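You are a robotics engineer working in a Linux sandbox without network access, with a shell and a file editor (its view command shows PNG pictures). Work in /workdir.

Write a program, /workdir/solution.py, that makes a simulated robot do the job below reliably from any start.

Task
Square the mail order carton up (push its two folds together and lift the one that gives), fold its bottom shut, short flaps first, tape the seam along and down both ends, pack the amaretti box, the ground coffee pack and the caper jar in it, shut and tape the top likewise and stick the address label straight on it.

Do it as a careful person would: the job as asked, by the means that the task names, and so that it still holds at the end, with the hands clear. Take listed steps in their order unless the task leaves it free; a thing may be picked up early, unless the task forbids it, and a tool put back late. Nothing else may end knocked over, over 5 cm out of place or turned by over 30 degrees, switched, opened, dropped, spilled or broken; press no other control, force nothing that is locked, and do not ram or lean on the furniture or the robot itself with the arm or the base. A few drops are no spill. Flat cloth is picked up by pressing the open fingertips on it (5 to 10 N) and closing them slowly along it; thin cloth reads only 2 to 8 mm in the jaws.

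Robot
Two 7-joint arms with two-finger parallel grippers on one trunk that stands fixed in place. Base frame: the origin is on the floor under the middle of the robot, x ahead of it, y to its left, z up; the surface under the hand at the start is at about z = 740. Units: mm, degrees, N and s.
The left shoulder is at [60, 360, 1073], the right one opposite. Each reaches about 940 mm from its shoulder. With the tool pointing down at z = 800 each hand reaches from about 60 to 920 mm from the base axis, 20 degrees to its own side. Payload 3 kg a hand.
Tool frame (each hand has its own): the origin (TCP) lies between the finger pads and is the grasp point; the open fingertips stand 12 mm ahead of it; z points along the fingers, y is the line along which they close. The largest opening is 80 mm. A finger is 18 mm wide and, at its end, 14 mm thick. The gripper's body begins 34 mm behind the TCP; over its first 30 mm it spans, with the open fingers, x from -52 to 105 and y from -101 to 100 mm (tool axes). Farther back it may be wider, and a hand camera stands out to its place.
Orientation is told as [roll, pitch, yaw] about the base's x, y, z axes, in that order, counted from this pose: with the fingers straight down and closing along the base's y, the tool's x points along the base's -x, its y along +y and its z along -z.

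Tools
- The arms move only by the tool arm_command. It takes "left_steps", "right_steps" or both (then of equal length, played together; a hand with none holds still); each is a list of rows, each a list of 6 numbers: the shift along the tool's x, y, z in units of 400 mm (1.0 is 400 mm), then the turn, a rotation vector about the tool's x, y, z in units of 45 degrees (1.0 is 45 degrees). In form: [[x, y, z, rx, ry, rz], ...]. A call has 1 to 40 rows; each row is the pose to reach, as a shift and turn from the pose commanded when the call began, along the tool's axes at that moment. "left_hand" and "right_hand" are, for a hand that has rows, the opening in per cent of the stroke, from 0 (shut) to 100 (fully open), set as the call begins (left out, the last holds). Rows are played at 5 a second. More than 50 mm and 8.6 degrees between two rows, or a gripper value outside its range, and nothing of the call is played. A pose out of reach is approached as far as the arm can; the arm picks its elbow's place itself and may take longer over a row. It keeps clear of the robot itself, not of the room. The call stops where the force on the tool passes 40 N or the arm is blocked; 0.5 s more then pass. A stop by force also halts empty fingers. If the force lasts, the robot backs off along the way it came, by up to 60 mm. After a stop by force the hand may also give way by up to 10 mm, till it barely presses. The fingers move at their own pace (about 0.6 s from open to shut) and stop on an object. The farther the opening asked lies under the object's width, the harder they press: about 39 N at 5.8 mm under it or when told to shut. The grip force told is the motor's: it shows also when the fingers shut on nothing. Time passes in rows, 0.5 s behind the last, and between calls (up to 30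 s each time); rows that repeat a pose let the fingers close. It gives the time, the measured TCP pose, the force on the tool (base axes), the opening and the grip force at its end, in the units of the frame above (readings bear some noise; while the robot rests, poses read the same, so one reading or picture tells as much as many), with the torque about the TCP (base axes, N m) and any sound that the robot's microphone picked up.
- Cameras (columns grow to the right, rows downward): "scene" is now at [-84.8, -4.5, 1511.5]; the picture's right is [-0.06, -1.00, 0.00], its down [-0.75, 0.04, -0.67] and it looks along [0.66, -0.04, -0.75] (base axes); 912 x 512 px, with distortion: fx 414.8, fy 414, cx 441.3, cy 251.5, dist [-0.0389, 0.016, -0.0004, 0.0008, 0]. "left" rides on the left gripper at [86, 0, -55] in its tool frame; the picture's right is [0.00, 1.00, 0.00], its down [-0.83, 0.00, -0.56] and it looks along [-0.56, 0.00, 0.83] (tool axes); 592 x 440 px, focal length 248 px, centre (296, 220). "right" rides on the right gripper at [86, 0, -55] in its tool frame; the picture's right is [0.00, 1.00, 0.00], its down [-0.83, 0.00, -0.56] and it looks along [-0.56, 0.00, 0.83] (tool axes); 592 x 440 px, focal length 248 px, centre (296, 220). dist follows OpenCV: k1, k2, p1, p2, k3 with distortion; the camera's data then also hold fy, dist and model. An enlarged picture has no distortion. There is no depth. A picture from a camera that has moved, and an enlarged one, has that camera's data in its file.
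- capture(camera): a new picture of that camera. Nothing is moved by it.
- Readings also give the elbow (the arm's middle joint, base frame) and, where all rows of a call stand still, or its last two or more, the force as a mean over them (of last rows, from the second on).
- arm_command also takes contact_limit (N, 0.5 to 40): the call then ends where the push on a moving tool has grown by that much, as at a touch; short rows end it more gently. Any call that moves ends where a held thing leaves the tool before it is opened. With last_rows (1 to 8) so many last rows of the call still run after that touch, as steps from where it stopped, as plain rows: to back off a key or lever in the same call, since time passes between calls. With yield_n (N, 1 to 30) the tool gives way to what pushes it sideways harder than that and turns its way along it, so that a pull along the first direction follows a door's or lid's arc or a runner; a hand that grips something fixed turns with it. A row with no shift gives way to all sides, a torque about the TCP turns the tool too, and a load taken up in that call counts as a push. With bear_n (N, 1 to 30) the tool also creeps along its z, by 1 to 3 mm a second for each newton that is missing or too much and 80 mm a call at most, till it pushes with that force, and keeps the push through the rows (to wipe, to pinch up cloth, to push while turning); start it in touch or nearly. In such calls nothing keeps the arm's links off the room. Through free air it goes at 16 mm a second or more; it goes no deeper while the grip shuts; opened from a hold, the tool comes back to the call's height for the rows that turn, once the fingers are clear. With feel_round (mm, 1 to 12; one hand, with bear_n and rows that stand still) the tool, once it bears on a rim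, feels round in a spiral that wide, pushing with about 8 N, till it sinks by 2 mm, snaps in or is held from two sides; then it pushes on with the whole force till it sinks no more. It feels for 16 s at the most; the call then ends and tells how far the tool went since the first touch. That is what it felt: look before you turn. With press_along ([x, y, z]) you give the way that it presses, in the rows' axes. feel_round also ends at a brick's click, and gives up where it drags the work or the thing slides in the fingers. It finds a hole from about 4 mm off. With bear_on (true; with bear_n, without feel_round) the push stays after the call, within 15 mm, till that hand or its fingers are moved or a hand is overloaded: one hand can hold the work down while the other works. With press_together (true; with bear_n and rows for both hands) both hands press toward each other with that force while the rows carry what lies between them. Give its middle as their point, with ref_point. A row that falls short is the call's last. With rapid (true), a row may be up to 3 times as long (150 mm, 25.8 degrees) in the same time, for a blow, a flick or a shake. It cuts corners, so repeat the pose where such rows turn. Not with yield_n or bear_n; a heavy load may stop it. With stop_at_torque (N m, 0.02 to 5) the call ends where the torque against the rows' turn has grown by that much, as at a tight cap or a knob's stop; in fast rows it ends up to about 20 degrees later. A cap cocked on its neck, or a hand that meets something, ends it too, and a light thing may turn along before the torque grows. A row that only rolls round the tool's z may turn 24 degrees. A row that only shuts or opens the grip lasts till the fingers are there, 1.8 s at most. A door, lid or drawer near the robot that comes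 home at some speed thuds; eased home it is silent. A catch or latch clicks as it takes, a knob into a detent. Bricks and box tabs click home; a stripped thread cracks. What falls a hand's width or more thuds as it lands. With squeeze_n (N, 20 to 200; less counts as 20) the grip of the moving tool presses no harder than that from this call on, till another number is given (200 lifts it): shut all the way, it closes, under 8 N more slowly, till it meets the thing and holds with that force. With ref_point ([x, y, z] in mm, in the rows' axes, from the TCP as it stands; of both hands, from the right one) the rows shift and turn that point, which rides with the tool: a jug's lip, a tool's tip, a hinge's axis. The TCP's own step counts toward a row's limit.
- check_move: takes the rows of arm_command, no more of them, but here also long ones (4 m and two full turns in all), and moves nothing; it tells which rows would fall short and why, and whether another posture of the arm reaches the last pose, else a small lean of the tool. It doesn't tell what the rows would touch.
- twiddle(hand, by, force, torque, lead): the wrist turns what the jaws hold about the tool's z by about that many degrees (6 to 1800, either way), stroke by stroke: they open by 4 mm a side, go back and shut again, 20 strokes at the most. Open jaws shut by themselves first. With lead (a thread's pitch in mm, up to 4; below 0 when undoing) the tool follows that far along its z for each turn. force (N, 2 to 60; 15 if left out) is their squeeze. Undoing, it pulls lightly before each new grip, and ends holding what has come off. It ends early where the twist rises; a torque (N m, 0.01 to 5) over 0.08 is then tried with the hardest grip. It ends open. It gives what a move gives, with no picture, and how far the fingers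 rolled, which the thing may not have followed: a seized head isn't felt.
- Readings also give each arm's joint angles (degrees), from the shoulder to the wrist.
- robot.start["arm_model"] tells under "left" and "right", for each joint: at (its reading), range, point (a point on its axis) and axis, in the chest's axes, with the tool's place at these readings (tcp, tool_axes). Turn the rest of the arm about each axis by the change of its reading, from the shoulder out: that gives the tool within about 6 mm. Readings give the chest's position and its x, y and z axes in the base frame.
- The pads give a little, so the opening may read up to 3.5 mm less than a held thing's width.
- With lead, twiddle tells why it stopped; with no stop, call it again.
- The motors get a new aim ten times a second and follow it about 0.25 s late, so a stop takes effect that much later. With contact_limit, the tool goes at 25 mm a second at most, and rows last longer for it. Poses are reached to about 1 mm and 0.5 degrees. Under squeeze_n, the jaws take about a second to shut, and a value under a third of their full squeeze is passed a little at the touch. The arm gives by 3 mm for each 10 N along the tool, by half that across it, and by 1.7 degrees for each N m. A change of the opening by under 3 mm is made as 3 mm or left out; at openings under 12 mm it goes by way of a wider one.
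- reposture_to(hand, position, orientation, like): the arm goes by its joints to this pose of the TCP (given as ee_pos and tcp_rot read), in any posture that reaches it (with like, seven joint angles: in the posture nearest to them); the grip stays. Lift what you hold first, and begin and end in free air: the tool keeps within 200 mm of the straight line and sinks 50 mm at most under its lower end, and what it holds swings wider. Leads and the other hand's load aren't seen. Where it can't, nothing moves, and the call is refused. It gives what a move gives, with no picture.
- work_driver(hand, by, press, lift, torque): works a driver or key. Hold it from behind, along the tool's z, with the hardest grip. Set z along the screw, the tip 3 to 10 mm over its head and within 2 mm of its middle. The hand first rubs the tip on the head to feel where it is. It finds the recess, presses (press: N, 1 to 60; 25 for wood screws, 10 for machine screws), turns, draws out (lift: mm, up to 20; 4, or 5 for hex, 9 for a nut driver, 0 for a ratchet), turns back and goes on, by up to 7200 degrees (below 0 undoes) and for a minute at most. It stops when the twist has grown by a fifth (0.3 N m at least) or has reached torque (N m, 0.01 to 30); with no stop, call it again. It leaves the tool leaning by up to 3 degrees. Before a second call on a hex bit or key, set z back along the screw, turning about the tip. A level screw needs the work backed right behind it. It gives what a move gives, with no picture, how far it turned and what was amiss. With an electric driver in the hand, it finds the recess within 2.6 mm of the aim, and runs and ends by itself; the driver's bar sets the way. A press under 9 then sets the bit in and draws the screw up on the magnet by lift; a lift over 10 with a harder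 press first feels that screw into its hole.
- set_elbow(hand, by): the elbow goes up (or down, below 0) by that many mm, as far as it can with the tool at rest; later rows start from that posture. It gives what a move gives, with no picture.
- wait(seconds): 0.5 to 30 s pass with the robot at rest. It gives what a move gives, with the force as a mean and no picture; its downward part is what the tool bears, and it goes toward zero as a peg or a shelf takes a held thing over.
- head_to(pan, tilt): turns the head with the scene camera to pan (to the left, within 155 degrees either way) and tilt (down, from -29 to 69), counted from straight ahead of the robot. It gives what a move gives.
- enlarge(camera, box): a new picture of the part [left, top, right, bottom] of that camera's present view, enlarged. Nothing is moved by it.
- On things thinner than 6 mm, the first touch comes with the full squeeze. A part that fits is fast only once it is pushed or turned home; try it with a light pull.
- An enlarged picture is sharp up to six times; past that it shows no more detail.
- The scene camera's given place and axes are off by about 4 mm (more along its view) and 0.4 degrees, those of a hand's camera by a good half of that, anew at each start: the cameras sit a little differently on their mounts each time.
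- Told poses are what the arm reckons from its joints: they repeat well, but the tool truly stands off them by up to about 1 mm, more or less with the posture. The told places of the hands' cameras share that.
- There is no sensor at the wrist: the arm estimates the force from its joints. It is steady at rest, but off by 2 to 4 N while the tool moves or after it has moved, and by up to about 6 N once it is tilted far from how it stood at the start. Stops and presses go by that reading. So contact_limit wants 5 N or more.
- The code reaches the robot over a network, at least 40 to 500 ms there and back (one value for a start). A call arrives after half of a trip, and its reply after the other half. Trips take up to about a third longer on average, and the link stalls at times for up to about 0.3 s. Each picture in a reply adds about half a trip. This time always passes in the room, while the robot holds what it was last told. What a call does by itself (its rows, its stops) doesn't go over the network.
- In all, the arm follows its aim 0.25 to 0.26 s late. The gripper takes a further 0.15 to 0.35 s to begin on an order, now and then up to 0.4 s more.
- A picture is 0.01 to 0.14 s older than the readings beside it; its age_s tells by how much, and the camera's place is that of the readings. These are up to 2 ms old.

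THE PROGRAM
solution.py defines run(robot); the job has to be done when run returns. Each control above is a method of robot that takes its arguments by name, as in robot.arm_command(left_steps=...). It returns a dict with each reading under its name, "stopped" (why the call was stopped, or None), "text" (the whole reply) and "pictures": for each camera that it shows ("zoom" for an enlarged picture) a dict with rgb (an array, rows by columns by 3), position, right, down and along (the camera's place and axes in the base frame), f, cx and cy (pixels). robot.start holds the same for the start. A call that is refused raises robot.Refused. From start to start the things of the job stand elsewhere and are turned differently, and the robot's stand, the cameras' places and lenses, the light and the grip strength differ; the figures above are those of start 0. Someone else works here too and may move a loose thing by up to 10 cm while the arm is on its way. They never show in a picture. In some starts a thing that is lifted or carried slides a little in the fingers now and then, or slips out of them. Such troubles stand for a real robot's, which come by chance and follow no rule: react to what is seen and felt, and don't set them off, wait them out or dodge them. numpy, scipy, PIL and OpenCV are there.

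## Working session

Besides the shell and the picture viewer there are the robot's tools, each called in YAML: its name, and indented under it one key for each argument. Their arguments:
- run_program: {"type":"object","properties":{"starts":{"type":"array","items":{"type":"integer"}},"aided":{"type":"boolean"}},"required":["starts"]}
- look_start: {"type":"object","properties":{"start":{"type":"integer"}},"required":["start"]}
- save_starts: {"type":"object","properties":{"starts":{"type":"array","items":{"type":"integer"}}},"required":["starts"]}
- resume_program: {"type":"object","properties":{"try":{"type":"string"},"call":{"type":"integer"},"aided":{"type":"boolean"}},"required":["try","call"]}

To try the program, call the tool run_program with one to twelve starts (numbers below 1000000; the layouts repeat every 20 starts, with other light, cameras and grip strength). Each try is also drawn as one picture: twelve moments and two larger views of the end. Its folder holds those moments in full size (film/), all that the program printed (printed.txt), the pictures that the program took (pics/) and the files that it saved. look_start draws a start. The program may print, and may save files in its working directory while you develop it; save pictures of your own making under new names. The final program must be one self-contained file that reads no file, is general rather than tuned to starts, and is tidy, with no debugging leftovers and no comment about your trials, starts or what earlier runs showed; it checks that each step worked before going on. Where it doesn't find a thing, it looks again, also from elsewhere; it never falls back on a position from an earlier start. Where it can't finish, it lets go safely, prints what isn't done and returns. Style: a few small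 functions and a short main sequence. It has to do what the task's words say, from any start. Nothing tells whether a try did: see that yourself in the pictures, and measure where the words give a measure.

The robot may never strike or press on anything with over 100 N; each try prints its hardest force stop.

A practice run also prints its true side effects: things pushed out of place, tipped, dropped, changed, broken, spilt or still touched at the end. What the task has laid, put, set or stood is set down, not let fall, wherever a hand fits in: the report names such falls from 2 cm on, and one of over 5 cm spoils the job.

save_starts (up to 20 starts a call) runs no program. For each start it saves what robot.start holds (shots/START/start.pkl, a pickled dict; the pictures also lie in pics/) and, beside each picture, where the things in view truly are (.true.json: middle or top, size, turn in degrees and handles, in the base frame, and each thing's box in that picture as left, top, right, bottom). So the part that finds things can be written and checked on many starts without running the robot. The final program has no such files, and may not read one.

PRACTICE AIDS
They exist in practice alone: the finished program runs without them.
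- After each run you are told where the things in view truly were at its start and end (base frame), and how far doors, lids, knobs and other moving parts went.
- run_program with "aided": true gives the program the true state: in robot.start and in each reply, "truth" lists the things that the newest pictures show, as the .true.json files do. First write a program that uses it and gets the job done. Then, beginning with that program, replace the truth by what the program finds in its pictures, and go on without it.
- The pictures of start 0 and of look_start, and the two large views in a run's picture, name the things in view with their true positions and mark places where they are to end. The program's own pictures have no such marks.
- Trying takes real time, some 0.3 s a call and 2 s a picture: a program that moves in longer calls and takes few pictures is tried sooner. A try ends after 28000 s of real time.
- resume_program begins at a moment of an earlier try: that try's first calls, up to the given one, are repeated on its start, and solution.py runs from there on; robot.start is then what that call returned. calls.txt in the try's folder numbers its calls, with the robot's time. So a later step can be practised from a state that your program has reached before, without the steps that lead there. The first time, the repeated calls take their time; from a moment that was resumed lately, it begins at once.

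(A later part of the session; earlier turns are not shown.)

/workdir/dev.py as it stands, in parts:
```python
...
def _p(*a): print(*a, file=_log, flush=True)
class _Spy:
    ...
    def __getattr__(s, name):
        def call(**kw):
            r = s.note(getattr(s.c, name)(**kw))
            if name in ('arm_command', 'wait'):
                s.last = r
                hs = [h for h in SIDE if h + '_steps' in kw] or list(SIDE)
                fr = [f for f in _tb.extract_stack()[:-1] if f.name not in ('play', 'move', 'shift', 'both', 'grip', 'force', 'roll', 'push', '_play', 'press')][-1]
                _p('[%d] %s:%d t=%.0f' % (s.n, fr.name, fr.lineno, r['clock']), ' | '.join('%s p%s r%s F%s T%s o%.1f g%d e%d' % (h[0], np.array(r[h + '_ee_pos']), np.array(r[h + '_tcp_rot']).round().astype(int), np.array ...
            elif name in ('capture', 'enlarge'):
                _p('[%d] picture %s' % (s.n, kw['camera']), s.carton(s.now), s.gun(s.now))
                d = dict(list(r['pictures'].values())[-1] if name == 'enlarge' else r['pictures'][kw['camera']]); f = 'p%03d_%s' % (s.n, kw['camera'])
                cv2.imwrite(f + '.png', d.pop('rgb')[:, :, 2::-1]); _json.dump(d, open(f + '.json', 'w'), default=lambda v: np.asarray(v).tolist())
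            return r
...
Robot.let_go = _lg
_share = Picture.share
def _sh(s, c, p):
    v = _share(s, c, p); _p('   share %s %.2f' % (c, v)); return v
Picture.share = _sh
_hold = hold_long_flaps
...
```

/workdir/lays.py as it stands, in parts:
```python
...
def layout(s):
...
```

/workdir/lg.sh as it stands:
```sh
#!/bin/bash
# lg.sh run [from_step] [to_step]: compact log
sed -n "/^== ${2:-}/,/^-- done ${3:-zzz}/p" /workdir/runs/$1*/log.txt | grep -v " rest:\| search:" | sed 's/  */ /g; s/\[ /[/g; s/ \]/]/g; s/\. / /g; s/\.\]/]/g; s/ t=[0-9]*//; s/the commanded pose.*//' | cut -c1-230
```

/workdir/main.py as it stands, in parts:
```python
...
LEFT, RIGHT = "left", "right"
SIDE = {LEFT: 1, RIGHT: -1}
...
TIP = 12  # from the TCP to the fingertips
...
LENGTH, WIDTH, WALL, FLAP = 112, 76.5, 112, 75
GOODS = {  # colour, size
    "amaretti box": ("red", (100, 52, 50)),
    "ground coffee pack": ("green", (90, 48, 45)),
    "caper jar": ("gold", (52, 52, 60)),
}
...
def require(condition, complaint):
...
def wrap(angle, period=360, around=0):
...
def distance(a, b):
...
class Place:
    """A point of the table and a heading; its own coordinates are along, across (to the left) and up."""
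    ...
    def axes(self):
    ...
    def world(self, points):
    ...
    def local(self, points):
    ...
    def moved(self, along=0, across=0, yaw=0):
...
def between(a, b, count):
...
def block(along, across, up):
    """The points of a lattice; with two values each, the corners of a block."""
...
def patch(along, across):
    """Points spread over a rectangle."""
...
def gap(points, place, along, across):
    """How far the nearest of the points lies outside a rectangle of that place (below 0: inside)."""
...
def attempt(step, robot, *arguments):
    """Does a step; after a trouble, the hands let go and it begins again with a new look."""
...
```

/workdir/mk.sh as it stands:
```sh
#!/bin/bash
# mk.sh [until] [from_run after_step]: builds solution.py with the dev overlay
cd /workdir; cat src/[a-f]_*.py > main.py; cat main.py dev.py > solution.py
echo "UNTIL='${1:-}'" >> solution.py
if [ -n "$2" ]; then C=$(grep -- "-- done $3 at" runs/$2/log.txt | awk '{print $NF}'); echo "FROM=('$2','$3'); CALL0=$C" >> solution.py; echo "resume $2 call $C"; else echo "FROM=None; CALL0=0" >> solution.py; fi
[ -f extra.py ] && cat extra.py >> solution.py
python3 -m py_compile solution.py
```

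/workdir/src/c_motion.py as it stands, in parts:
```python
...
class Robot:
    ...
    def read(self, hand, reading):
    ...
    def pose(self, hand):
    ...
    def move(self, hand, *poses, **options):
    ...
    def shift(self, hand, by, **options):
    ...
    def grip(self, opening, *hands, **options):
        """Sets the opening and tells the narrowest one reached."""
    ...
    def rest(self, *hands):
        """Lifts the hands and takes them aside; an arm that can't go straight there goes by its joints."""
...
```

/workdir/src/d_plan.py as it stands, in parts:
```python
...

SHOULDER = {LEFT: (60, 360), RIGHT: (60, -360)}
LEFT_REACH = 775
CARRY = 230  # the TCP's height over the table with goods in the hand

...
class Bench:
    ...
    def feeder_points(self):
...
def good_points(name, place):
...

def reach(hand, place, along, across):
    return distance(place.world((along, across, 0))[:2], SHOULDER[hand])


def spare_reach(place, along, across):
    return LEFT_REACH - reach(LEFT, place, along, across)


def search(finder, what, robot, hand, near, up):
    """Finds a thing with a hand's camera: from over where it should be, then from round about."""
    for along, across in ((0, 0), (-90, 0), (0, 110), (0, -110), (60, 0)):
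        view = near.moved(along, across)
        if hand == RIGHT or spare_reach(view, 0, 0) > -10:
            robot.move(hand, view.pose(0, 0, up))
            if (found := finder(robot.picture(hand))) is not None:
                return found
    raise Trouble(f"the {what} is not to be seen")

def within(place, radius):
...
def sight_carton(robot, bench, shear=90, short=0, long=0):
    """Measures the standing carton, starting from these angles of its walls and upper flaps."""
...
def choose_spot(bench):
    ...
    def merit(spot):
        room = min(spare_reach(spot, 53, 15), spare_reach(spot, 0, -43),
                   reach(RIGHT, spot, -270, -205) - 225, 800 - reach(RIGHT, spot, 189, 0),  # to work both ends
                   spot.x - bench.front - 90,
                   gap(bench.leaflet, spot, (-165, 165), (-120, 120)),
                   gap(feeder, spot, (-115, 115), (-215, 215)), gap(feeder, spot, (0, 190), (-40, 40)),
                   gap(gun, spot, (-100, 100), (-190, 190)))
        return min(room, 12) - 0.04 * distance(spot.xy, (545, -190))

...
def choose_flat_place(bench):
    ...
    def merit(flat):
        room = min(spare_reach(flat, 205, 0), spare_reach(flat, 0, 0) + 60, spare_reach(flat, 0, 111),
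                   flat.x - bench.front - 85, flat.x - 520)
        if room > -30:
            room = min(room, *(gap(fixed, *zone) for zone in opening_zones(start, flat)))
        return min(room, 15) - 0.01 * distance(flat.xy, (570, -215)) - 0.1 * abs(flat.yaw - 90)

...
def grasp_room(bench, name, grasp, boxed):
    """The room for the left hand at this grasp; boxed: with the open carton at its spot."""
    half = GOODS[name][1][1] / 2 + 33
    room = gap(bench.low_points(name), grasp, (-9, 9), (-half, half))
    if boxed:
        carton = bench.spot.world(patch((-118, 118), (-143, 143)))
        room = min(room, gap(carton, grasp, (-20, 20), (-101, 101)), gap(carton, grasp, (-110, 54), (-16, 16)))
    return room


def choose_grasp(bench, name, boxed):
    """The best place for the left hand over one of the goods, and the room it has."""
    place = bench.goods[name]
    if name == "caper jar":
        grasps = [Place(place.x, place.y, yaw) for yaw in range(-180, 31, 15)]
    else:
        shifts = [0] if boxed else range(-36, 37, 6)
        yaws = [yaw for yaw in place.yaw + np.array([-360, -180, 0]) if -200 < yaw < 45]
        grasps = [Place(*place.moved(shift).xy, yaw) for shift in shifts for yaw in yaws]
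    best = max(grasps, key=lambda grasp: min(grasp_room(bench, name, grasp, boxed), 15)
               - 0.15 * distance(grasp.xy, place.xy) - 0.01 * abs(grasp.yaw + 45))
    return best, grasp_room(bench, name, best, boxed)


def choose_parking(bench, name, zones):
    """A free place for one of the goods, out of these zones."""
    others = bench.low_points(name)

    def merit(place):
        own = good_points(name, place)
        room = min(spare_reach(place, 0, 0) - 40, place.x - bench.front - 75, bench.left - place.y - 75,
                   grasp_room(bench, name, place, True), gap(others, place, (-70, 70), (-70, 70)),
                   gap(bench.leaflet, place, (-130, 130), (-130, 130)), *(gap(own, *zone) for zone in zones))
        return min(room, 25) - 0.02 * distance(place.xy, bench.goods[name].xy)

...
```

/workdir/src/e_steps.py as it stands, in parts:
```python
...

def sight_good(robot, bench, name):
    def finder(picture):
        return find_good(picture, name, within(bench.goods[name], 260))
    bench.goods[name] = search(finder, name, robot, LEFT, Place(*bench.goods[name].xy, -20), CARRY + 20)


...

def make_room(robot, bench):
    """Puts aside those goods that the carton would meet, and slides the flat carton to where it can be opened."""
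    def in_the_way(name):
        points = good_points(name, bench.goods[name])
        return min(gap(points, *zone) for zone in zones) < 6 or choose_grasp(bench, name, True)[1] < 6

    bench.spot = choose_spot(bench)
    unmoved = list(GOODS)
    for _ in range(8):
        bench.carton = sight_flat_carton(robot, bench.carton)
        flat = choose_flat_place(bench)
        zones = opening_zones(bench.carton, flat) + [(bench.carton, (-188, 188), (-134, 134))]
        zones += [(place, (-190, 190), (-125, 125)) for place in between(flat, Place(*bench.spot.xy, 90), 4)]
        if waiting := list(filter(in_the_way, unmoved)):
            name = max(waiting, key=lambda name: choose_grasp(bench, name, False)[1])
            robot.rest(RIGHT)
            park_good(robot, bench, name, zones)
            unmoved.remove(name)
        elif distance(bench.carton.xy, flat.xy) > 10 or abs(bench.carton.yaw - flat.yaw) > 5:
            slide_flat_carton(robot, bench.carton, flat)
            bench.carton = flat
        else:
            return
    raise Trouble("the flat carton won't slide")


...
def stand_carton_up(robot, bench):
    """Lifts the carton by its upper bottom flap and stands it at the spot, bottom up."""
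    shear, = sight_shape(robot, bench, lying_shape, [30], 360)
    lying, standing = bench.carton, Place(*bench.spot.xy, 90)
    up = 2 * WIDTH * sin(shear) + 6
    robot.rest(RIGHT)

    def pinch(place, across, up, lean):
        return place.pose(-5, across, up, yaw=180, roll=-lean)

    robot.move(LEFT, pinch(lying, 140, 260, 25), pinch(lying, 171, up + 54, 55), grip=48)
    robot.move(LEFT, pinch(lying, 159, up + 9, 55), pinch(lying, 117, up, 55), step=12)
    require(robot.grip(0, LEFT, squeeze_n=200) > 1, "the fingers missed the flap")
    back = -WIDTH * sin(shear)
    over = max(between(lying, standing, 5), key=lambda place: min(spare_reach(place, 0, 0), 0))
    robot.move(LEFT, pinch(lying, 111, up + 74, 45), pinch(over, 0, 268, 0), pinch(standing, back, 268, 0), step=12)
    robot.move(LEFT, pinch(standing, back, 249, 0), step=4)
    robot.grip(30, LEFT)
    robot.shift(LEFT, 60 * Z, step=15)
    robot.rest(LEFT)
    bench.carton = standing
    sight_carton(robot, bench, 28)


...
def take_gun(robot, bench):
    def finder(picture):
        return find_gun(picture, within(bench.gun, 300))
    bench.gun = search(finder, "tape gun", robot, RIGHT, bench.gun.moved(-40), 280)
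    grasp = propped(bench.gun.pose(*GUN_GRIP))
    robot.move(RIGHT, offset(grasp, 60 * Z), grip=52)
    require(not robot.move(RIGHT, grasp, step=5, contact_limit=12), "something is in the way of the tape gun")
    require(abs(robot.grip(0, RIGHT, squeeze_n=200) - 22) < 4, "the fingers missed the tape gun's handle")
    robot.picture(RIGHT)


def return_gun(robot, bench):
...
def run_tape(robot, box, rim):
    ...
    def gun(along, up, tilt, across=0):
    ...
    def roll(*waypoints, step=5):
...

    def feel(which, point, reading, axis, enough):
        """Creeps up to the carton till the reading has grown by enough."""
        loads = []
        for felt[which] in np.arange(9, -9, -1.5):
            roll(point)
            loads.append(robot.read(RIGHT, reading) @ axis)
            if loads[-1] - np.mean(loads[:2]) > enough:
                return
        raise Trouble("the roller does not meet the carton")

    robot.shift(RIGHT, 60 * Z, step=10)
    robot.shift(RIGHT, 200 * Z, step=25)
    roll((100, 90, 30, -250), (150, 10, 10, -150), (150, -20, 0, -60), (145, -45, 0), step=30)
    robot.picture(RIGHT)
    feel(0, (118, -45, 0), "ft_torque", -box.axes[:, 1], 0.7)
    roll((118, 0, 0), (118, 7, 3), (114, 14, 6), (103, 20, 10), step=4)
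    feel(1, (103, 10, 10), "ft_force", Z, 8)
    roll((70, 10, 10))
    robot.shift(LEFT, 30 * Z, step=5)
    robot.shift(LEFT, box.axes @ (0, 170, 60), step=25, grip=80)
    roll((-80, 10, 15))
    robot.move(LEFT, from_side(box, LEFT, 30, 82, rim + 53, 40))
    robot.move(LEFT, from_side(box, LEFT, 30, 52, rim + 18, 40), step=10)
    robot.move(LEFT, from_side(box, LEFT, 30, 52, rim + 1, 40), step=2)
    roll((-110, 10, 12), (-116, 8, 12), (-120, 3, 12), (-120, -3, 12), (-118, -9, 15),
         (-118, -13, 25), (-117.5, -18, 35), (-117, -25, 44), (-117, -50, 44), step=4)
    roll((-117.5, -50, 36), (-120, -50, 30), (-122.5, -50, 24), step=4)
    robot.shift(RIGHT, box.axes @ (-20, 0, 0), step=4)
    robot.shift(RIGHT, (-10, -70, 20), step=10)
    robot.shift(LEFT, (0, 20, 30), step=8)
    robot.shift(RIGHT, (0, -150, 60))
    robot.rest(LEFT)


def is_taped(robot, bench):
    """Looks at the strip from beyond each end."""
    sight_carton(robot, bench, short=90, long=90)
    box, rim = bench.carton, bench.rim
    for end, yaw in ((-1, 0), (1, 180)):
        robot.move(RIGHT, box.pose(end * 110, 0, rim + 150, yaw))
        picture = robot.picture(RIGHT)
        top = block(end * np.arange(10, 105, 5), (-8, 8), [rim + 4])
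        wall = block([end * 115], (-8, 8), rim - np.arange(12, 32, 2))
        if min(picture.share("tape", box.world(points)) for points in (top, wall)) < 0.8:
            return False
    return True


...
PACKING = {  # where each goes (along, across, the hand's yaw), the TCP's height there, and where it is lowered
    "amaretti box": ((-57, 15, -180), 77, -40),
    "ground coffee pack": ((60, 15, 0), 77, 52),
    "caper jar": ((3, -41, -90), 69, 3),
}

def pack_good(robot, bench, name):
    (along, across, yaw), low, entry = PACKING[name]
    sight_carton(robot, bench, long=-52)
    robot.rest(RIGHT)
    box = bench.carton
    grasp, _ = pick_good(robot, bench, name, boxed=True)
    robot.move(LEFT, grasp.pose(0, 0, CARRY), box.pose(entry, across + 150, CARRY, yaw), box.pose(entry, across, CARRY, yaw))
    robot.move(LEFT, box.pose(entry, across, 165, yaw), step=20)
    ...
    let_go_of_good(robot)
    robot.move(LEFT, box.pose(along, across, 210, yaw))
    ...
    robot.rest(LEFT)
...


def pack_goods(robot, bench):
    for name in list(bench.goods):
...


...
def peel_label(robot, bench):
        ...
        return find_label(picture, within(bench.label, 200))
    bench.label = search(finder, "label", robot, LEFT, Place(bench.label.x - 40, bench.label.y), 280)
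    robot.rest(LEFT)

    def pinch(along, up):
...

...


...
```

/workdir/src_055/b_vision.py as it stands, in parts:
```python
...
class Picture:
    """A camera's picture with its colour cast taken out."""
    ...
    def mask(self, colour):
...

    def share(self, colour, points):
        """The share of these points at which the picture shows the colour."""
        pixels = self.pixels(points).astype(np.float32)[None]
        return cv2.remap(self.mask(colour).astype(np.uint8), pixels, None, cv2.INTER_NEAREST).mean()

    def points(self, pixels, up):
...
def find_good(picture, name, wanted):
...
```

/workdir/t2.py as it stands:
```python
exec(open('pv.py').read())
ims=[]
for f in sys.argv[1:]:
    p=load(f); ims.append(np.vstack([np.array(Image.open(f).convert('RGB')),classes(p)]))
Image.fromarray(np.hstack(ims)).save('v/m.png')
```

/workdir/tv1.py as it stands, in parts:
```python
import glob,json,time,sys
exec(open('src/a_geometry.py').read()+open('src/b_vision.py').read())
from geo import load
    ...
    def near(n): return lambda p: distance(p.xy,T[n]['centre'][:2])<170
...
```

```bash
cd /workdir && python3 t2.py runs/057_start0/p146_right.png runs/057_start0/p150_right.png runs/057_start3/p155_right.png; ls runs/057_start3/*.png | tr '\n' ' '; ./lg.sh 057_start1 make_room | head -40
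```

```text
runs/057_start3/film.png runs/057_start3/p003_scene.png runs/057_start3/p005_right.png runs/057_start3/p007_right.png runs/057_start3/p009_right.png runs/057_start3/p011_right.png runs/057_start3/p013_right.png runs/057_start3/p016_left.png runs/057_start3/p018_left.png runs/057_start3/p022_scene.png runs/057_start3/p030_right.png runs/057_start3/p033_left.png runs/057_start3/p035_left.png runs/057_start3/p046_right.png runs/057_start3/p049_left.png runs/057_start3/p051_left.png runs/057_start3/p062_right.png runs/057_start3/p064_right.png runs/057_start3/p076_right.png runs/057_start3/p078_right.png runs/057_start3/p089_right.png runs/057_start3/p091_right.png runs/057_start3/p104_right.png runs/057_start3/p106_right.png runs/057_start3/p117_right.png runs/057_start3/p119_right.png runs/057_start3/p127_right.png runs/057_start3/p129_right.png runs/057_start3/p137_right.png runs/057_start3/p139_right.png runs/057_start3/p149_right.png runs/057_start3/p151_right.png runs/057_start3/p155_right.png runs/057_start3/p159_right.png runs/057_start3/p198_right.png runs/057_start3/p200_right.png runs/057_start3/p202_right.png runs/057_start3/p203_scene.png runs/057_start3/p211_right.png runs/057_start3/p221_right.png runs/057_start3/p223_right.png runs/057_start3/p227_right.png runs/057_start3/p231_right.png runs/057_start3/p269_right.png runs/057_start3/p271_right.png runs/057_start3/p273_right.png runs/057_start3/p274_scene.png runs/057_start3/p282_right.png runs/057_start3/p292_right.png runs/057_start3/p294_right.png runs/057_start3/p298_right.png runs/057_start3/p302_right.png runs/057_start3/p338_right.png runs/057_start3/p340_right.png runs/057_start3/p342_right.png runs/057_start3/p343_scene.png runs/057_start3/p350_scene.png == make_room
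[9] picture right bbf=0 btf=0 bw=178 fbf=0 ftf=0 lbf=0 ltf=0 lw=2 I[476.0, -384.0, 818.0] -67.0 
 saw flat carton (552.0 -433.5 112.8) err 0.7 -0.5 -0.2 match 0.98
[12] picture left bbf=0 bw=178 fbf=0 ftf=0 lbf=0 ltf=0 lw=2 I[476.0, -384.0, 818.0] -67.0 
 saw ground coffee pack (530.7 -121.1 -56.6) err -2.3 1.9 0.4 match 0.95
[13] pick_good:681 l p[530.7 -121.5 864.8] r[0 0 -56] F[-0.8 -1.2 1.2] T[27 -12 5] o64.1 g0 e1278 
[14] picture left bbf=0 btf=0 bw=178 fbf=0 ftf=0 lbf=0 ltf=0 lw=2 I[476.0, -384.0, 818.0] -67.0 
[15] pick_good:686 l p[532.6 -121.3 831.9] r[0 0 -56] F[-2.1 -0.5 -0.6] T[14 -27 6] o64.1 g0 e1262 
[16] pick_good:687 l p[533.2 -121.3 789.2] r[0 0 -56] F[0.2 -1.8 1.1] T[27 2 -4] o64.1 g0 e1239 
[17] pick_good:688 l p[533.2 -121.4 789.3] r[0 0 -56] F[0.1 -1.7 1.1] T[23 3 -2] o47.0 g18 e1239 
[18] pick_good:689 l p[532.7 -121.1 819.5] r[0 0 -56] F[1 0.3 0.1] T[7 15 2] o47.0 g18 e1255 
[19] park_good:702 l p[547.8 -54.9 879.3] r[0 0 -45] F[-0.4 -0.9 0.1] T[22 -12 4] o23.8 g0 e1306 
!! TROUBLE <run_path>.Trouble: the arm was stopped: stopped in row 5 (left hand): the held thing left the tool; 
[20] picture scene bbf=0 bw=178 fbf=0 ftf=0 lbf=0 ltf=0 lw=2 I[476.0, -384.0, 818.0] -67.0 
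[21] let_go:449 l p[547.9 -55 879.5] r[0 0 -45] F[-0.5 -0.8 0.1] T[22 -8 -3] o36.0 g0 e1306 
[22] let_go:450 l p[547.3 -54.7 939.5] r[0 0 -45] F[-0.3 -0.4 0.1] T[10 1 -3] o36.0 g0 e1327 
[23] let_go:449 r p[450.4 -560.1 1100] r[0 0 0] F[0.1 -1.5 -0.2] T[14 16 -11] o80.0 g0 e1397 
[24] let_go:450 r p[450.4 -560.3 1160] r[0 0 0] F[0.2 1.7 -0.2] T[-15 22 -18] o80.0 g0 e1395 
[28] picture right bbf=0 btf=0 bw=178 fbf=0 ftf=0 lbf=0 ltf=0 lw=2 I[476.0, -384.0, 818.0] -67.0 
 saw flat carton (551.7 -433.4 112.7) err 0.4 -0.3 -0.3 match 0.97
[31] picture left bbf=0 bw=178 fbf=0 ftf=0 lbf=0 ltf=0 lw=2 I[476.0, -384.0, 818.0] -67.0 
 saw caper jar (709.1 -114.6 -21.2) err -5.9 2.4 -9.2 match 0.88
[32] pick_good:681 l p[705.3 -113.2 971.2] r[0 0 -44] F[1.3 -0.8 2.2] T[20 3 -3] o67.9 g0 e1122 
!! TROUBLE <run_path>.OutOfReach: a pose is out of reach
[33] picture scene bbf=0 bw=178 fbf=0 ftf=0 lbf=0 ltf=0 lw=2 I[476.0, -384.0, 818.0] -67.0 
[34] let_go:449 l p[704.8 -112.8 970.4] r[0 0 -44] F[1.3 -0.7 1.6] T[19 9 -8] o80.0 g0 e1120 
[35] let_go:450 l p[704.1 -111.7 980.3] r[0 0 -44] F[-1.9 1.8 2.3] T[-9 -13 8] o80.0 g0 e1132 
[36] let_go:449 r p[451 -559.6 1100] r[0 0 0] F[-1.2 -0.1 -0.3] T[-3 -18 -3] o80.0 g0 e1396 
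[37] let_go:450 r p[450.9 -559.9 1160.2] r[0 0 0] F[-0.2 1.7 0.3] T[-21 6 -15] o80.0 g0 e1396 
[42] picture right bbf=0 btf=0 bw=178 fbf=0 ftf=0 lbf=0 ltf=0 lw=2 I[476.0, -384.0, 818.0] -67.0 
 saw flat carton (552.0 -432.4 112.5) err 0.7 0.6 -0.5 match 0.98
[45] picture left bbf=0 bw=178 fbf=0 ftf=0 lbf=0 ltf=0 lw=2 I[476.0, -384.0, 818.0] -67.0 
 saw caper jar (708.0 -114.2 -21.4) err -7.0 2.8 -9.4 match 0.89
[46] pick_good:681 l p[706 -110.4 970.4] r[0 0 -44] F[0.6 0.5 1.1] T[7 3 5] o67.9 g0 e1135 
!! TROUBLE <run_path>.OutOfReach: a pose is out of reach
[47] picture scene bbf=0 bw=178 fbf=0 ftf=0 lbf=0 ltf=0 lw=2 I[476.0, -384.0, 818.0] -67.0 
[48] let_go:449 l p[705.9 -110.3 971] r[0 0 -43] F[1 1.6 1.4] T[-8 14 -9] o80.0 g0 e1135 
[49] let_go:450 l p[703.8 -110 990.3] r[0 0 -44] F[-1.6 -1 1.4] T[25 -22 -6] o80.0 g0 e1122 
[50] let_go:449 r p[450.8 -559.6 1099.8] r[0 0 0] F[-0.7 -0.4 0.1] T[5 -8 3] o80.0 g0 e1397 
[51] let_go:450 r p[450.6 -559.7 1160.4] r[0 0 0] F[-1.5 -0.1 -0.3] T[-11 -30 -18] o80.0 g0 e1396 
```

View /workdir/v/m.png

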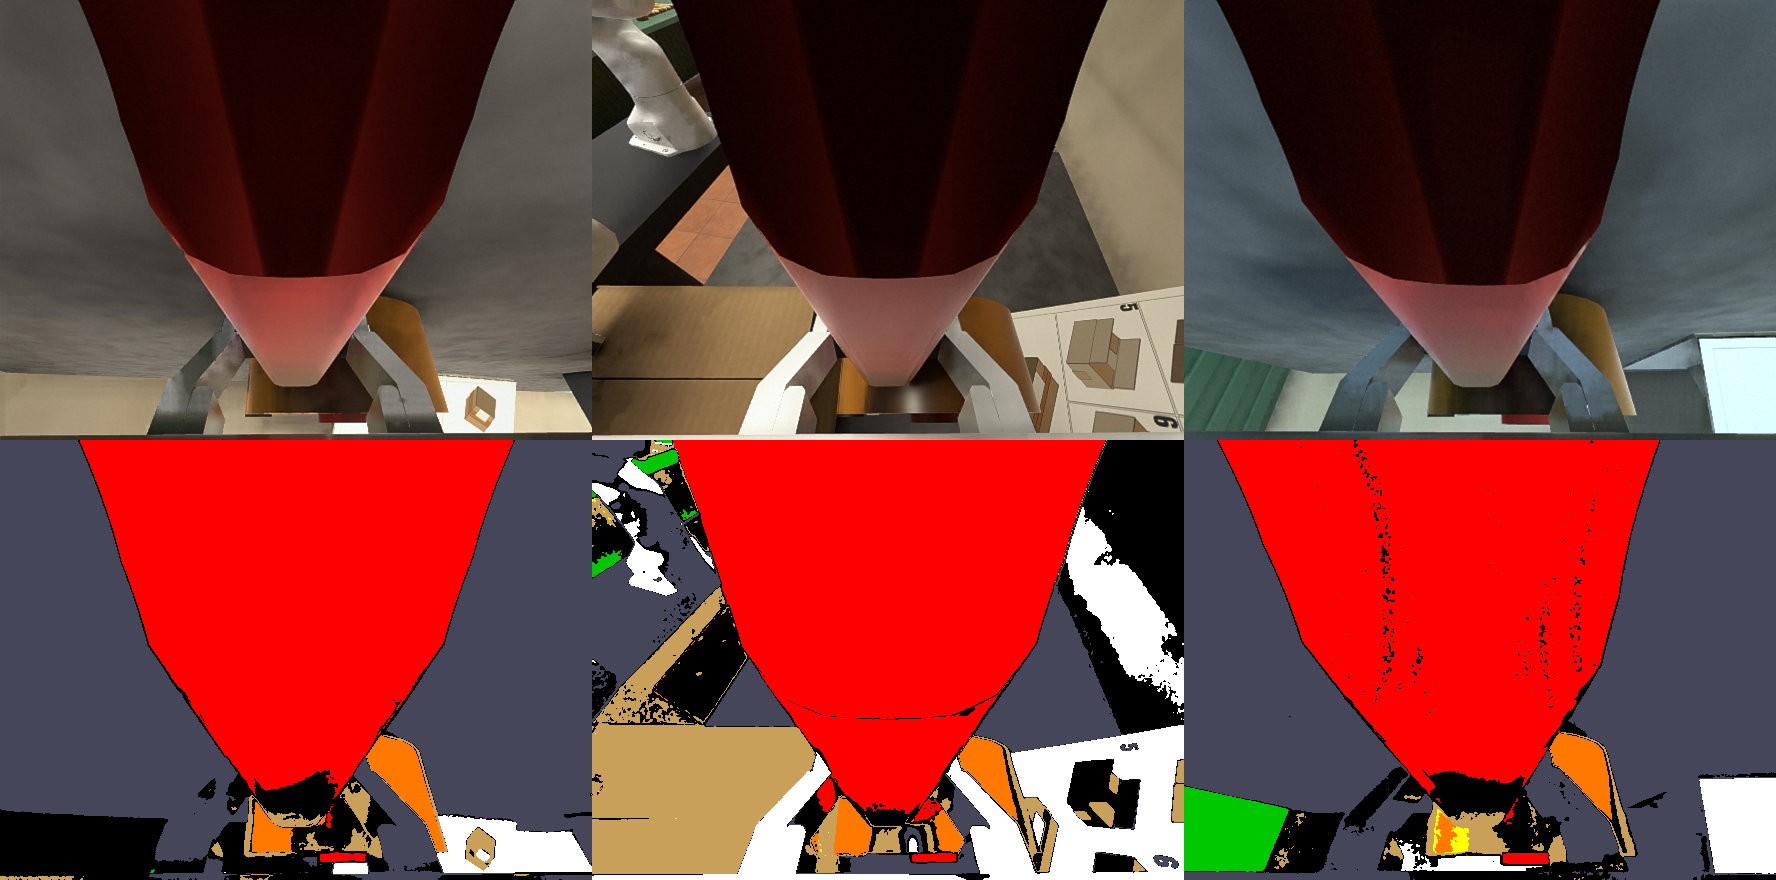

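```bash
cd /workdir && cp -r src src_057 && python3 - <<'EOF'
import re
def sub(f, a, b, n=1):
    s = open(f).read(); assert s.count(a) >= 1, (f, a); assert n != 1 or s.count(a) == 1, ('multi', a); open(f, 'w').write(s.replace(a, b))
V, P, E = 'src/b_vision.py', 'src/d_plan.py', 'src/e_steps.py'
sub(V, '''    def share(self, colour, points):
        """The share of these points at which the picture shows the colour."""
        pixels = self.pixels(points).astype(np.float32)[None]
        return cv2.remap(self.mask(colour).astype(np.uint8), pixels, None, cv2.INTER_NEAREST).mean()
''', '''    def shows(self, colour, points):
        """Tells for each of these points whether the picture has the colour there."""
        pixels = self.pixels(points).astype(np.float32)[None]
        return cv2.remap(self.mask(colour).astype(np.uint8), pixels, None, cv2.INTER_NEAREST)[0] > 0
''')
sub(P, '''SHOULDER = {LEFT: (60, 360), RIGHT: (60, -360)}
LEFT_REACH = 775
''', '''SHOULDER = {LEFT: (60, 360), RIGHT: (60, -360)}
REACH = 775  # from the shoulder, with the fingers down
''')
sub(P, '''def reach(hand, place, along, across):
    return distance(place.world((along, across, 0))[:2], SHOULDER[hand])


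def spare_reach(place, along, across):
    return LEFT_REACH - reach(LEFT, place, along, across)


def search(finder, what, robot, hand, near, up):
    """Finds a thing with a hand's camera: from over where it should be, then from round about."""
    for along, across in ((0, 0), (-90, 0), (0, 110), (0, -110), (60, 0)):
        view = near.moved(along, across)
        if hand == RIGHT or spare_reach(view, 0, 0) > -10:
            robot.move(hand, view.pose(0, 0, up))
            if (found := finder(robot.picture(hand))) is not None:
                return found
''', '''def spare_reach(hand, place, along=0, across=0):
    return REACH - distance(place.world((along, across, 0))[:2], SHOULDER[hand])


def within_reach(hand, place, up):
    """The place itself, or the nearest one that the hand can get over at that height."""
    way, limit = place.xy - SHOULDER[hand], np.sqrt((REACH - 56) ** 2 - (up - 100) ** 2) + 75
    return Place(*(SHOULDER[hand] + way * min(1, limit / np.linalg.norm(way))), place.yaw)


def search(finder, what, robot, hand, near, up):
    """Finds a thing with a hand's camera: from over where it should be, then from round about."""
    for along, across in ((0, 0), (-90, 0), (0, 110), (0, -110), (60, 0)):
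        with suppress(OutOfReach):
            robot.move(hand, within_reach(hand, near.moved(along, across), up).pose(0, 0, up))
            if (found := finder(robot.picture(hand))) is not None:
                return found
''')
sub(P, '''        room = min(spare_reach(spot, 53, 15), spare_reach(spot, 0, -43),
                   reach(RIGHT, spot, -270, -205) - 225, 800 - reach(RIGHT, spot, 189, 0),  # to work both ends
''', '''        room = min(spare_reach(LEFT, spot, 53, 15), spare_reach(LEFT, spot, 0, -43),
                   550 - spare_reach(RIGHT, spot, -270, -205), spare_reach(RIGHT, spot, 189) + 25,  # to work both ends
''')
sub(P, '''min(spare_reach(flat, 205, 0), spare_reach(flat, 0, 0) + 60, spare_reach(flat, 0, 111),''', '''min(spare_reach(LEFT, flat, 205), spare_reach(LEFT, flat) + 60, spare_reach(LEFT, flat, 0, 111),''')
sub(P, '''"""The room for the left hand at this grasp;''', '''"""The room for a hand at this grasp;''')
sub(P, '''def choose_grasp(bench, name, boxed):
    """The best place for the left hand over one of the goods, and the room it has."""
    place = bench.goods[name]
    if name == "caper jar":
        grasps = [Place(place.x, place.y, yaw) for yaw in range(-180, 31, 15)]
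    else:
        shifts = [0] if boxed else range(-36, 37, 6)
        yaws = [yaw for yaw in place.yaw + np.array([-360, -180, 0]) if -200 < yaw < 45]
        grasps = [Place(*place.moved(shift).xy, yaw) for shift in shifts for yaw in yaws]
    best = max(grasps, key=lambda grasp: min(grasp_room(bench, name, grasp, boxed), 15)
               - 0.15 * distance(grasp.xy, place.xy) - 0.01 * abs(grasp.yaw + 45))
    return best, grasp_room(bench, name, best, boxed)


def choose_parking(bench, name, zones):
    """A free place for one of the goods, out of these zones."""
''', '''def choose_grasp(bench, name, hand, boxed):
    """The best place for the hand over one of the goods, and the room it has."""
    place, is_round = bench.goods[name], name == "caper jar"
    yaws = [yaw for yaw in place.yaw + np.arange(-360, 361, 15 if is_round else 180) if -200 < SIDE[hand] * yaw < 45]
    shifts = [0] if boxed or is_round else range(-36, 37, 6)
    best = max((Place(*place.moved(shift).xy, yaw) for shift in shifts for yaw in yaws),
               key=lambda grasp: min(grasp_room(bench, name, grasp, boxed), 15)
               - 0.15 * distance(grasp.xy, place.xy) - 0.01 * abs(SIDE[hand] * grasp.yaw + 45))
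    return best, grasp_room(bench, name, best, boxed)


def choose_hand(place):
    return LEFT if spare_reach(LEFT, place) > min(spare_reach(RIGHT, place), -5) else RIGHT


def choose_parking(bench, name, hand, zones):
    """A free place for one of the goods, out of these zones."""
''')
sub(P, '''        room = min(spare_reach(place, 0, 0) - 40, place.x - bench.front - 75, bench.left - place.y - 75,
''', '''        room = min(spare_reach(LEFT, place) - 40, spare_reach(hand, place) + 15,
                   place.x - bench.front - 60, bench.left - place.y - 60,
''')

s = open(E).read()
a, b = s.index('def sight_good('), s.index('def make_room(')
s = s[:a] + '''def sight_good(robot, bench, name, hand):
    def finder(picture):
        return find_good(picture, name, within(bench.goods[name], 260))
    bench.goods[name] = search(finder, name, robot, hand, Place(*bench.goods[name].xy, -20 * SIDE[hand]), CARRY + 20)


def pick_good(robot, bench, name, hand, boxed):
    """Takes one of the goods by its top. Gives the grasp and the TCP's height in it."""
    _, width, height = GOODS[name][1]
    sight_good(robot, bench, name, hand)
    grasp, _ = choose_grasp(bench, name, hand, boxed)
    robot.move(hand, within_reach(hand, grasp, CARRY).pose(0, 0, CARRY), grasp.pose(0, 0, height + 80), grip=width + 16)
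    seen = find_good(robot.picture(hand), name, within(bench.goods[name], 20))
    require(seen is not None, f"the {name} has been moved")
    bench.goods[name] = seen
    grasp, _ = choose_grasp(bench, name, hand, boxed)
    over_feeder = gap(bench.feeder_points(), grasp, (-20, 20), (-101, 101)) < 8
    up = max(height + TIP - 16, 46 * over_feeder)
    robot.move(hand, grasp.pose(0, 0, height + 45))
    require(not robot.move(hand, grasp.pose(0, 0, up), step=5, contact_limit=10), f"something is in the way of the {name}")
    require(abs(robot.grip(0, hand, squeeze_n=20) - width) < 18, f"the fingers missed the {name}")
    robot.move(hand, grasp.pose(0, 0, up + 30), step=10)
    return grasp, up


def carry_good(robot, bench, name, hand, *poses, **options):
    """Moves with one of the goods, and keeps track of where it is in case that it slips out."""
    try:
        robot.move(hand, *poses, **options)
    finally:
        bench.goods[name] = Place(*robot.aim[hand][0][:2])


def park_good(robot, bench, name, zones):
    hand = choose_hand(bench.goods[name])
    grasp, up = pick_good(robot, bench, name, hand, boxed=False)
    place = choose_parking(bench, name, hand, zones)
    there = Place(place.x, place.y, SIDE[hand] * place.yaw).moved(-grasp.local(bench.goods[name].world(0 * Z))[0])
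    carry_good(robot, bench, name, hand, grasp.pose(0, 0, up + 88), there.pose(0, 0, up + 88), there.pose(0, 0, up + 15), step=30)
    robot.move(hand, there.pose(0, 0, up), step=4, contact_limit=8)
    bench.goods[name] = Place(place.x, place.y, wrap(place.yaw, 180))
    robot.grip(robot.read(hand, "opening") + 12, hand)
    robot.shift(hand, 70 * Z, step=12)
    robot.rest(hand)


''' + s[b:]
open(E, 'w').write(s)
sub(E, '''        return min(gap(points, *zone) for zone in zones) < 6 or choose_grasp(bench, name, True)[1] < 6
''', '''        room = choose_grasp(bench, name, LEFT, True)[1], spare_reach(LEFT, bench.goods[name])
        return min(*room, *(gap(points, *zone) for zone in zones)) < 6
''')
sub(E, '''choose_grasp(bench, name, False)[1])
            robot.rest(RIGHT)
            park_good(robot, bench, name, zones)''', '''choose_grasp(bench, name, LEFT, False)[1])
            robot.rest(RIGHT)
            attempt(park_good, robot, bench, name, zones)''')
sub(E, '''    over = max(between(lying, standing, 5), key=lambda place: min(spare_reach(place, 0, 0), 0))
''', '''    over = within_reach(LEFT, lying, 268)
''')
sub(E, '''"the fingers missed the tape gun's handle")
    robot.picture(RIGHT)
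''', '''"the fingers missed the tape gun's handle")
    require(robot.picture(RIGHT).shows("red", bench.gun.world(patch((-130, -90), (-20, -12)) + 37 * Z)).mean() > 0.9,
            "the tape gun has been moved")
''')
sub(E, '''    def feel(which, point, reading, axis, enough):
        """Creeps up to the carton till the reading has grown by enough."""
        loads = []
        for felt[which] in np.arange(9, -9, -1.5):
''', '''    def feel(which, start, point, reading, axis, enough):
        """Creeps up to the carton from so far off, till the reading has grown by enough."""
        loads = []
        for felt[which] in felt[which] + start - np.sign(start) * np.arange(0, abs(start) + 10, 1.5):
''')
sub(E, '''    robot.picture(RIGHT)
    feel(0, (118, -45, 0),''', '''    feel(0, 11, (118, -45, 0),''')
sub(E, '''feel(1, (103, 10, 10),''', '''feel(1, 9, (103, 10, 10),''')
sub(E, '''    roll((-110, 10, 12), (-116, 8, 12), (-120, 3, 12), (-120, -3, 12), (-118, -9, 15),
         (-118, -13, 25), (-117.5, -18, 35), (-117, -25, 44), (-117, -50, 44), step=4)
''', '''    roll((-108, 10, 12), (-118, 11, 12), (-126, 7, 14), (-131, -1, 20), (-133, -14, 35), step=4)
    feel(0, -16, (-117.5, -14, 35), "ft_torque", box.axes[:, 1], 0.6)
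    roll((-117, -22, 44), (-117, -50, 44), step=4)
''')
sub(E, '''    """Looks at the strip from beyond each end."""
    sight_carton(robot, bench, short=90, long=90)
    box, rim = bench.carton, bench.rim
    for end, yaw in ((-1, 0), (1, 180)):
        robot.move(RIGHT, box.pose(end * 110, 0, rim + 150, yaw))
        picture = robot.picture(RIGHT)
        top = block(end * np.arange(10, 105, 5), (-8, 8), [rim + 4])
        wall = block([end * 115], (-8, 8), rim - np.arange(12, 32, 2))
        if min(picture.share("tape", box.world(points)) for points in (top, wall)) < 0.8:
            return False
    return True
''', '''    """Looks at the strip from beyond each end."""
    sight_carton(robot, bench, short=90, long=90)
    box, rim = bench.carton, bench.rim
    seam, ends = box.world(block(range(-100, 101, 5), (-8, 8), [rim + 4])), []
    covered = robot.picture(RIGHT).shows("tape", seam)
    for end, yaw in ((-1, 0), (1, 180)):
        robot.move(RIGHT, box.pose(end * 110, 0, rim + 150, yaw))
        picture = robot.picture(RIGHT)
        covered |= picture.shows("tape", seam)
        ends.append(picture.shows("tape", box.world(block([end * 115], (-8, 8), rim - np.arange(12, 32, 2)))))
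    return min(part.mean() for part in (covered, *ends)) > 0.8
''')
s = open(E).read()
a, b = s.index('def pack_good('), s.index('def pack_goods(')
s = s[:a] + '''def is_packed(robot, bench, name):
    """Looks into the carton for one of the goods that was last held over it."""
    box, (colour, size) = bench.carton, GOODS[name]
    along, across, _ = box.local(bench.goods[name].world(0 * Z))
    if abs(along) > LENGTH or abs(across) > WIDTH:
        return False
    robot.move(LEFT, box.pose(along, across, CARRY, PACKING[name][0][2]))
    floor = box.world(block(range(-100, 101, 4), range(-64, 65, 4), [size[2] + 7]))
    return robot.picture(LEFT).shows(colour, floor).sum() * 4 ** 2 > 0.2 * size[0] * size[1]


def pack_good(robot, bench, name):
    (along, across, yaw), low, entry = PACKING[name]
    sight_carton(robot, bench, long=-52)
    robot.rest(RIGHT)
    box = bench.carton
    if not is_packed(robot, bench, name):
        grasp, _ = pick_good(robot, bench, name, LEFT, boxed=True)
        carry_good(robot, bench, name, LEFT, within_reach(LEFT, grasp, CARRY).pose(0, 0, CARRY),
                   *[box.pose(entry, across + out, up, yaw) for out, up in ((150, CARRY), (0, CARRY), (0, 185))])
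        carry_good(robot, bench, name, LEFT, box.pose(entry, across, 110, yaw), box.pose(along, across, 95, yaw),
                   box.pose(along, across, low, yaw), step=6)
        robot.grip(robot.read(LEFT, "opening") + 9, LEFT, bear_n=12)
        robot.shift(LEFT, 60 * Z, step=12)
        require(is_packed(robot, bench, name), f"the {name} is not in the carton")
    robot.rest(LEFT)
    del bench.goods[name]


''' + s[b:]
open(E, 'w').write(s)
sub(E, '''robot, LEFT, Place(bench.label.x - 40, bench.label.y), 280)
    robot.rest(LEFT)
''', '''robot, RIGHT, bench.label.moved(-40), 270)
''')
sub('dev.py', '''_share = Picture.share
def _sh(s, c, p):
    v = _share(s, c, p); _p('   share %s %.2f' % (c, v)); return v
Picture.share = _sh''', '''_share = Picture.shows
def _sh(s, c, p):
    v = _share(s, c, p); _p('   shows %s %.2f (%d)' % (c, v.mean(), v.sum())); return v
Picture.shows = _sh''')
sub('dev.py', "'roll', 'push',", "'roll', 'carry_good', 'push',")
EOF
./mk.sh; cat tplan.py
```

```text
import time
exec(''.join(open(f'/workdir/src/{f}.py').read() for f in ('a_geometry','b_vision','c_motion','d_plan','e_steps')))
from lays import *
def bench_of(s):
    T=layout(s); P=lambda n,d=0: Place(*T[n]['centre'][:2],T[n]['yaw']+d)
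    c=P('mail order carton').moved(75,0,180) if 'mail order carton' in T else Place(572,-210,33)
    leaf=P('carton leaflet').world(block(np.arange(-210,211,20),[-96],[0])) if 'carton leaflet' in T else block([EDGE[s]+400],range(-500,0,20),[740])
    g=P('red tape gun') if 'red tape gun' in T else Place(c.x+60,c.y-370,10)
    return Bench(EDGE[s],EDGE[s]*0+400 if s!=1 else 318,leaf,c,g,P('address label',90),{n:Place(*P(n).xy,wrap(P(n).yaw,180)) for n in GOODS})
if __name__=='__main__':
  for s in range(20):
    t0=time.time(); b=bench_of(s); b.spot=choose_spot(b); f=choose_flat_place(b)
    fixed=np.concatenate([b.feeder_points(),b.gun_points(),b.leaflet])
    zones=opening_zones(b.carton,f); gaps=[int(gap(fixed,*z)) for z in zones]
    zones+=[(b.carton,(-188,188),(-134,134))]+[(place,(-190,190),(-125,125)) for place in between(f,b.spot.moved(yaw=90),4)]
    o=''; un=list(GOODS)
    while w:=[n for n in un if min(gap(good_points(n,b.goods[n]),*z) for z in zones)<6 or choose_grasp(b,n,True)[1]<6]:
        n=max(w,key=lambda n:choose_grasp(b,n,False)[1]); g,r=choose_grasp(b,n,False); p=choose_parking(b,n,zones)
        o+=' %s r%d s%d->(%d,%d,%d)'%(n[0],r,distance(g.xy,b.goods[n].xy),p.x,p.y,p.yaw); b.goods[n]=p; un.remove(n)
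    print(s,'spot',b.spot.xy,'flat (%d,%d,%d)->(%d,%d,%d)'%(b.carton.x,b.carton.y,b.carton.yaw,f.x,f.y,f.yaw),min(gaps[:4]),min(gaps[4:]),'reach',int(spare_reach(f,205,0)),int(spare_reach(f,0,0)),o,[int(choose_grasp(b,n,True)[1]) for n in GOODS],'%.1fs'%(time.time()-t0))
```

```bash
cd /workdir && python3 - <<'EOF'
s=open('tplan.py').read()
s=s.replace("choose_grasp(b,n,True)[1]<6]","choose_grasp(b,n,LEFT,True)[1]<6 or spare_reach(LEFT,b.goods[n])<6]").replace("choose_grasp(b,n,False)[1]); g,r=choose_grasp(b,n,False); p=choose_parking(b,n,zones)","choose_grasp(b,n,LEFT,False)[1]); h=choose_hand(b.goods[n]); g,r=choose_grasp(b,n,h,False); p=choose_parking(b,n,h,zones)")
s=s.replace("' %s r%d s%d->(%d,%d,%d)'%(n[0],r,distance(g.xy,b.goods[n].xy),p.x,p.y,p.yaw)","' %s%s r%d s%d->(%d,%d,%d)z%d'%(n[0],'R'*(h==RIGHT),r,distance(g.xy,b.goods[n].xy),p.x,p.y,p.yaw,min(gap(good_points(n,p),*z) for z in zones))")
s=s.replace("spare_reach(f,205,0)","spare_reach(LEFT,f,205,0)").replace("spare_reach(f,0,0)","spare_reach(LEFT,f,0,0)").replace("choose_grasp(b,n,True)","choose_grasp(b,n,LEFT,True)")
open('tplan.py','w').write(s)
EOF
python3 tplan.py 2>&1 | tail -20
```

```text
0 spot [ 545 -180] flat (572,-210,33)->(545,-240,90) 39 15 reach 149 3  a r54 s0->(580,250,0)z142 g r47 s0->(730,220,0)z169 [91, 56, 33] 1.4s
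1 spot [ 485 -235] flat (551,-433,113)->(545,-300,60) 41 18 reach 14 -44  cR r47 s0->(400,220,0)z246 g r79 s0->(640,220,0)z209 a r3 s36->(430,70,0)z85 [63, 54, 77] 1.7s
2 spot [ 620 -115] flat (672,-243,71)->(620,-210,90) 38 44 reach 106 -24  a r13 s0->(760,310,0)z187 g r19 s23->(640,160,0)z24 [23, 30, 27] 1.2s
3 spot [ 535 -185] flat (560,-202,113)->(560,-202,113) 27 57 reach 212 22  a r14 s36->(460,220,0)z93 g r30 s0->(760,280,0)z247 [119, 61, 51] 1.4s
4 spot [ 515 -195] flat (610,-268,109)->(530,-270,80) 13 0 reach 112 -11  g r22 s0->(730,220,0)z173 [34, 82, 25] 1.0s
5 spot [ 545 -180] flat (562,-160,60)->(545,-90,100) 16 15 reach 261 113  g r63 s0->(430,190,0)z1 c r44 s0->(550,190,0)z3 [66, 81, 29] 1.3s
6 spot [ 545 -180] flat (596,-286,73)->(545,-225,90) 15 46 reach 158 15  a r118 s0->(610,100,-90)z22 [34, 33, 27] 1.0s
7 spot [ 570 -160] flat (624,-275,75)->(575,-270,90) 17 18 reach 107 -38  a r59 s0->(550,160,0)z82 g r24 s0->(700,280,0)z212 [74, 73, 64] 1.3s
8 spot [ 615 -115] flat (663,-272,95)->(620,-210,90) 92 60 reach 106 -24  a r55 s0->(790,310,0)z201 [46, 21, 68] 0.9s
9 spot [ 545 -180] flat (560,-210,90)->(560,-210,90) 98 32 reach 155 16  a r85 s0->(460,100,0)z35 [40, 60, 19] 1.0s
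10 spot [ 535 -185] flat (498,-106,96)->(530,-90,110) 4 18 reach 299 124  a r67 s0->(400,280,0)z36 c r49 s0->(670,310,0)z159 [117, 26, 43] 1.3s
11 spot [ 615 -120] flat (732,-413,64)->(620,-210,90) 23 114 reach 106 -24  a r41 s0->(700,160,0)z26 c r27 s0->(760,310,0)z208 gR r93 s0->(580,130,-90)z1 [32, 13, 75] 1.5s
12 spot [ 545 -180] flat (715,-290,81)->(545,-195,110) 12 17 reach 224 37  a r109 s0->(670,190,0)z112 g r67 s0->(640,310,0)z218 [37, 37, 40] 1.4s
13 spot [ 545 -180] flat (726,-211,85)->(530,-210,100) 9 34 reach 205 36  g r18 s0->(520,310,0)z176 a r15 s6->(670,310,0)z218 [84, 58, 53] 1.4s
14 spot [ 505 -210] flat (612,-246,98)->(545,-240,90) 29 20 reach 149 3  a r27 s0->(700,250,0)z168 g r11 s36->(460,100,0)z25 [43, 67, 45] 1.4s
15 spot [ 580 -150] flat (635,-303,79)->(575,-210,90) 18 48 reach 143 6  c r21 s0->(670,310,0)z187 [50, 68, 67] 0.9s
16 spot [ 530 -185] flat (535,-258,86)->(535,-258,86) 42 35 reach 133 -5  c r33 s0->(580,310,0)z222 [43, 10, 77] 1.0s
17 spot [ 515 -225] flat (589,-297,109)->(530,-270,60) 5 4 reach 45 -11  a r16 s35->(760,250,0)z210 [88, 49, 23] 1.1s
18 spot [ 570 -160] flat (610,-284,88)->(575,-210,90) 16 43 reach 143 6  a r89 s0->(550,190,0)z52 g r22 s0->(700,310,0)z185 [102, 41, 52] 1.3s
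19 spot [ 545 -180] flat (554,-284,77)->(545,-255,90) 17 18 reach 139 -8  a r68 s0->(670,190,0)z114 g r57 s0->(670,310,0)z228 [37, 37, 41] 1.4s
```

```bash
cd /workdir && ./mk.sh "" 057_start0 fold_long_bottom_flaps
```

```text
resume 057_start0 call 128
```

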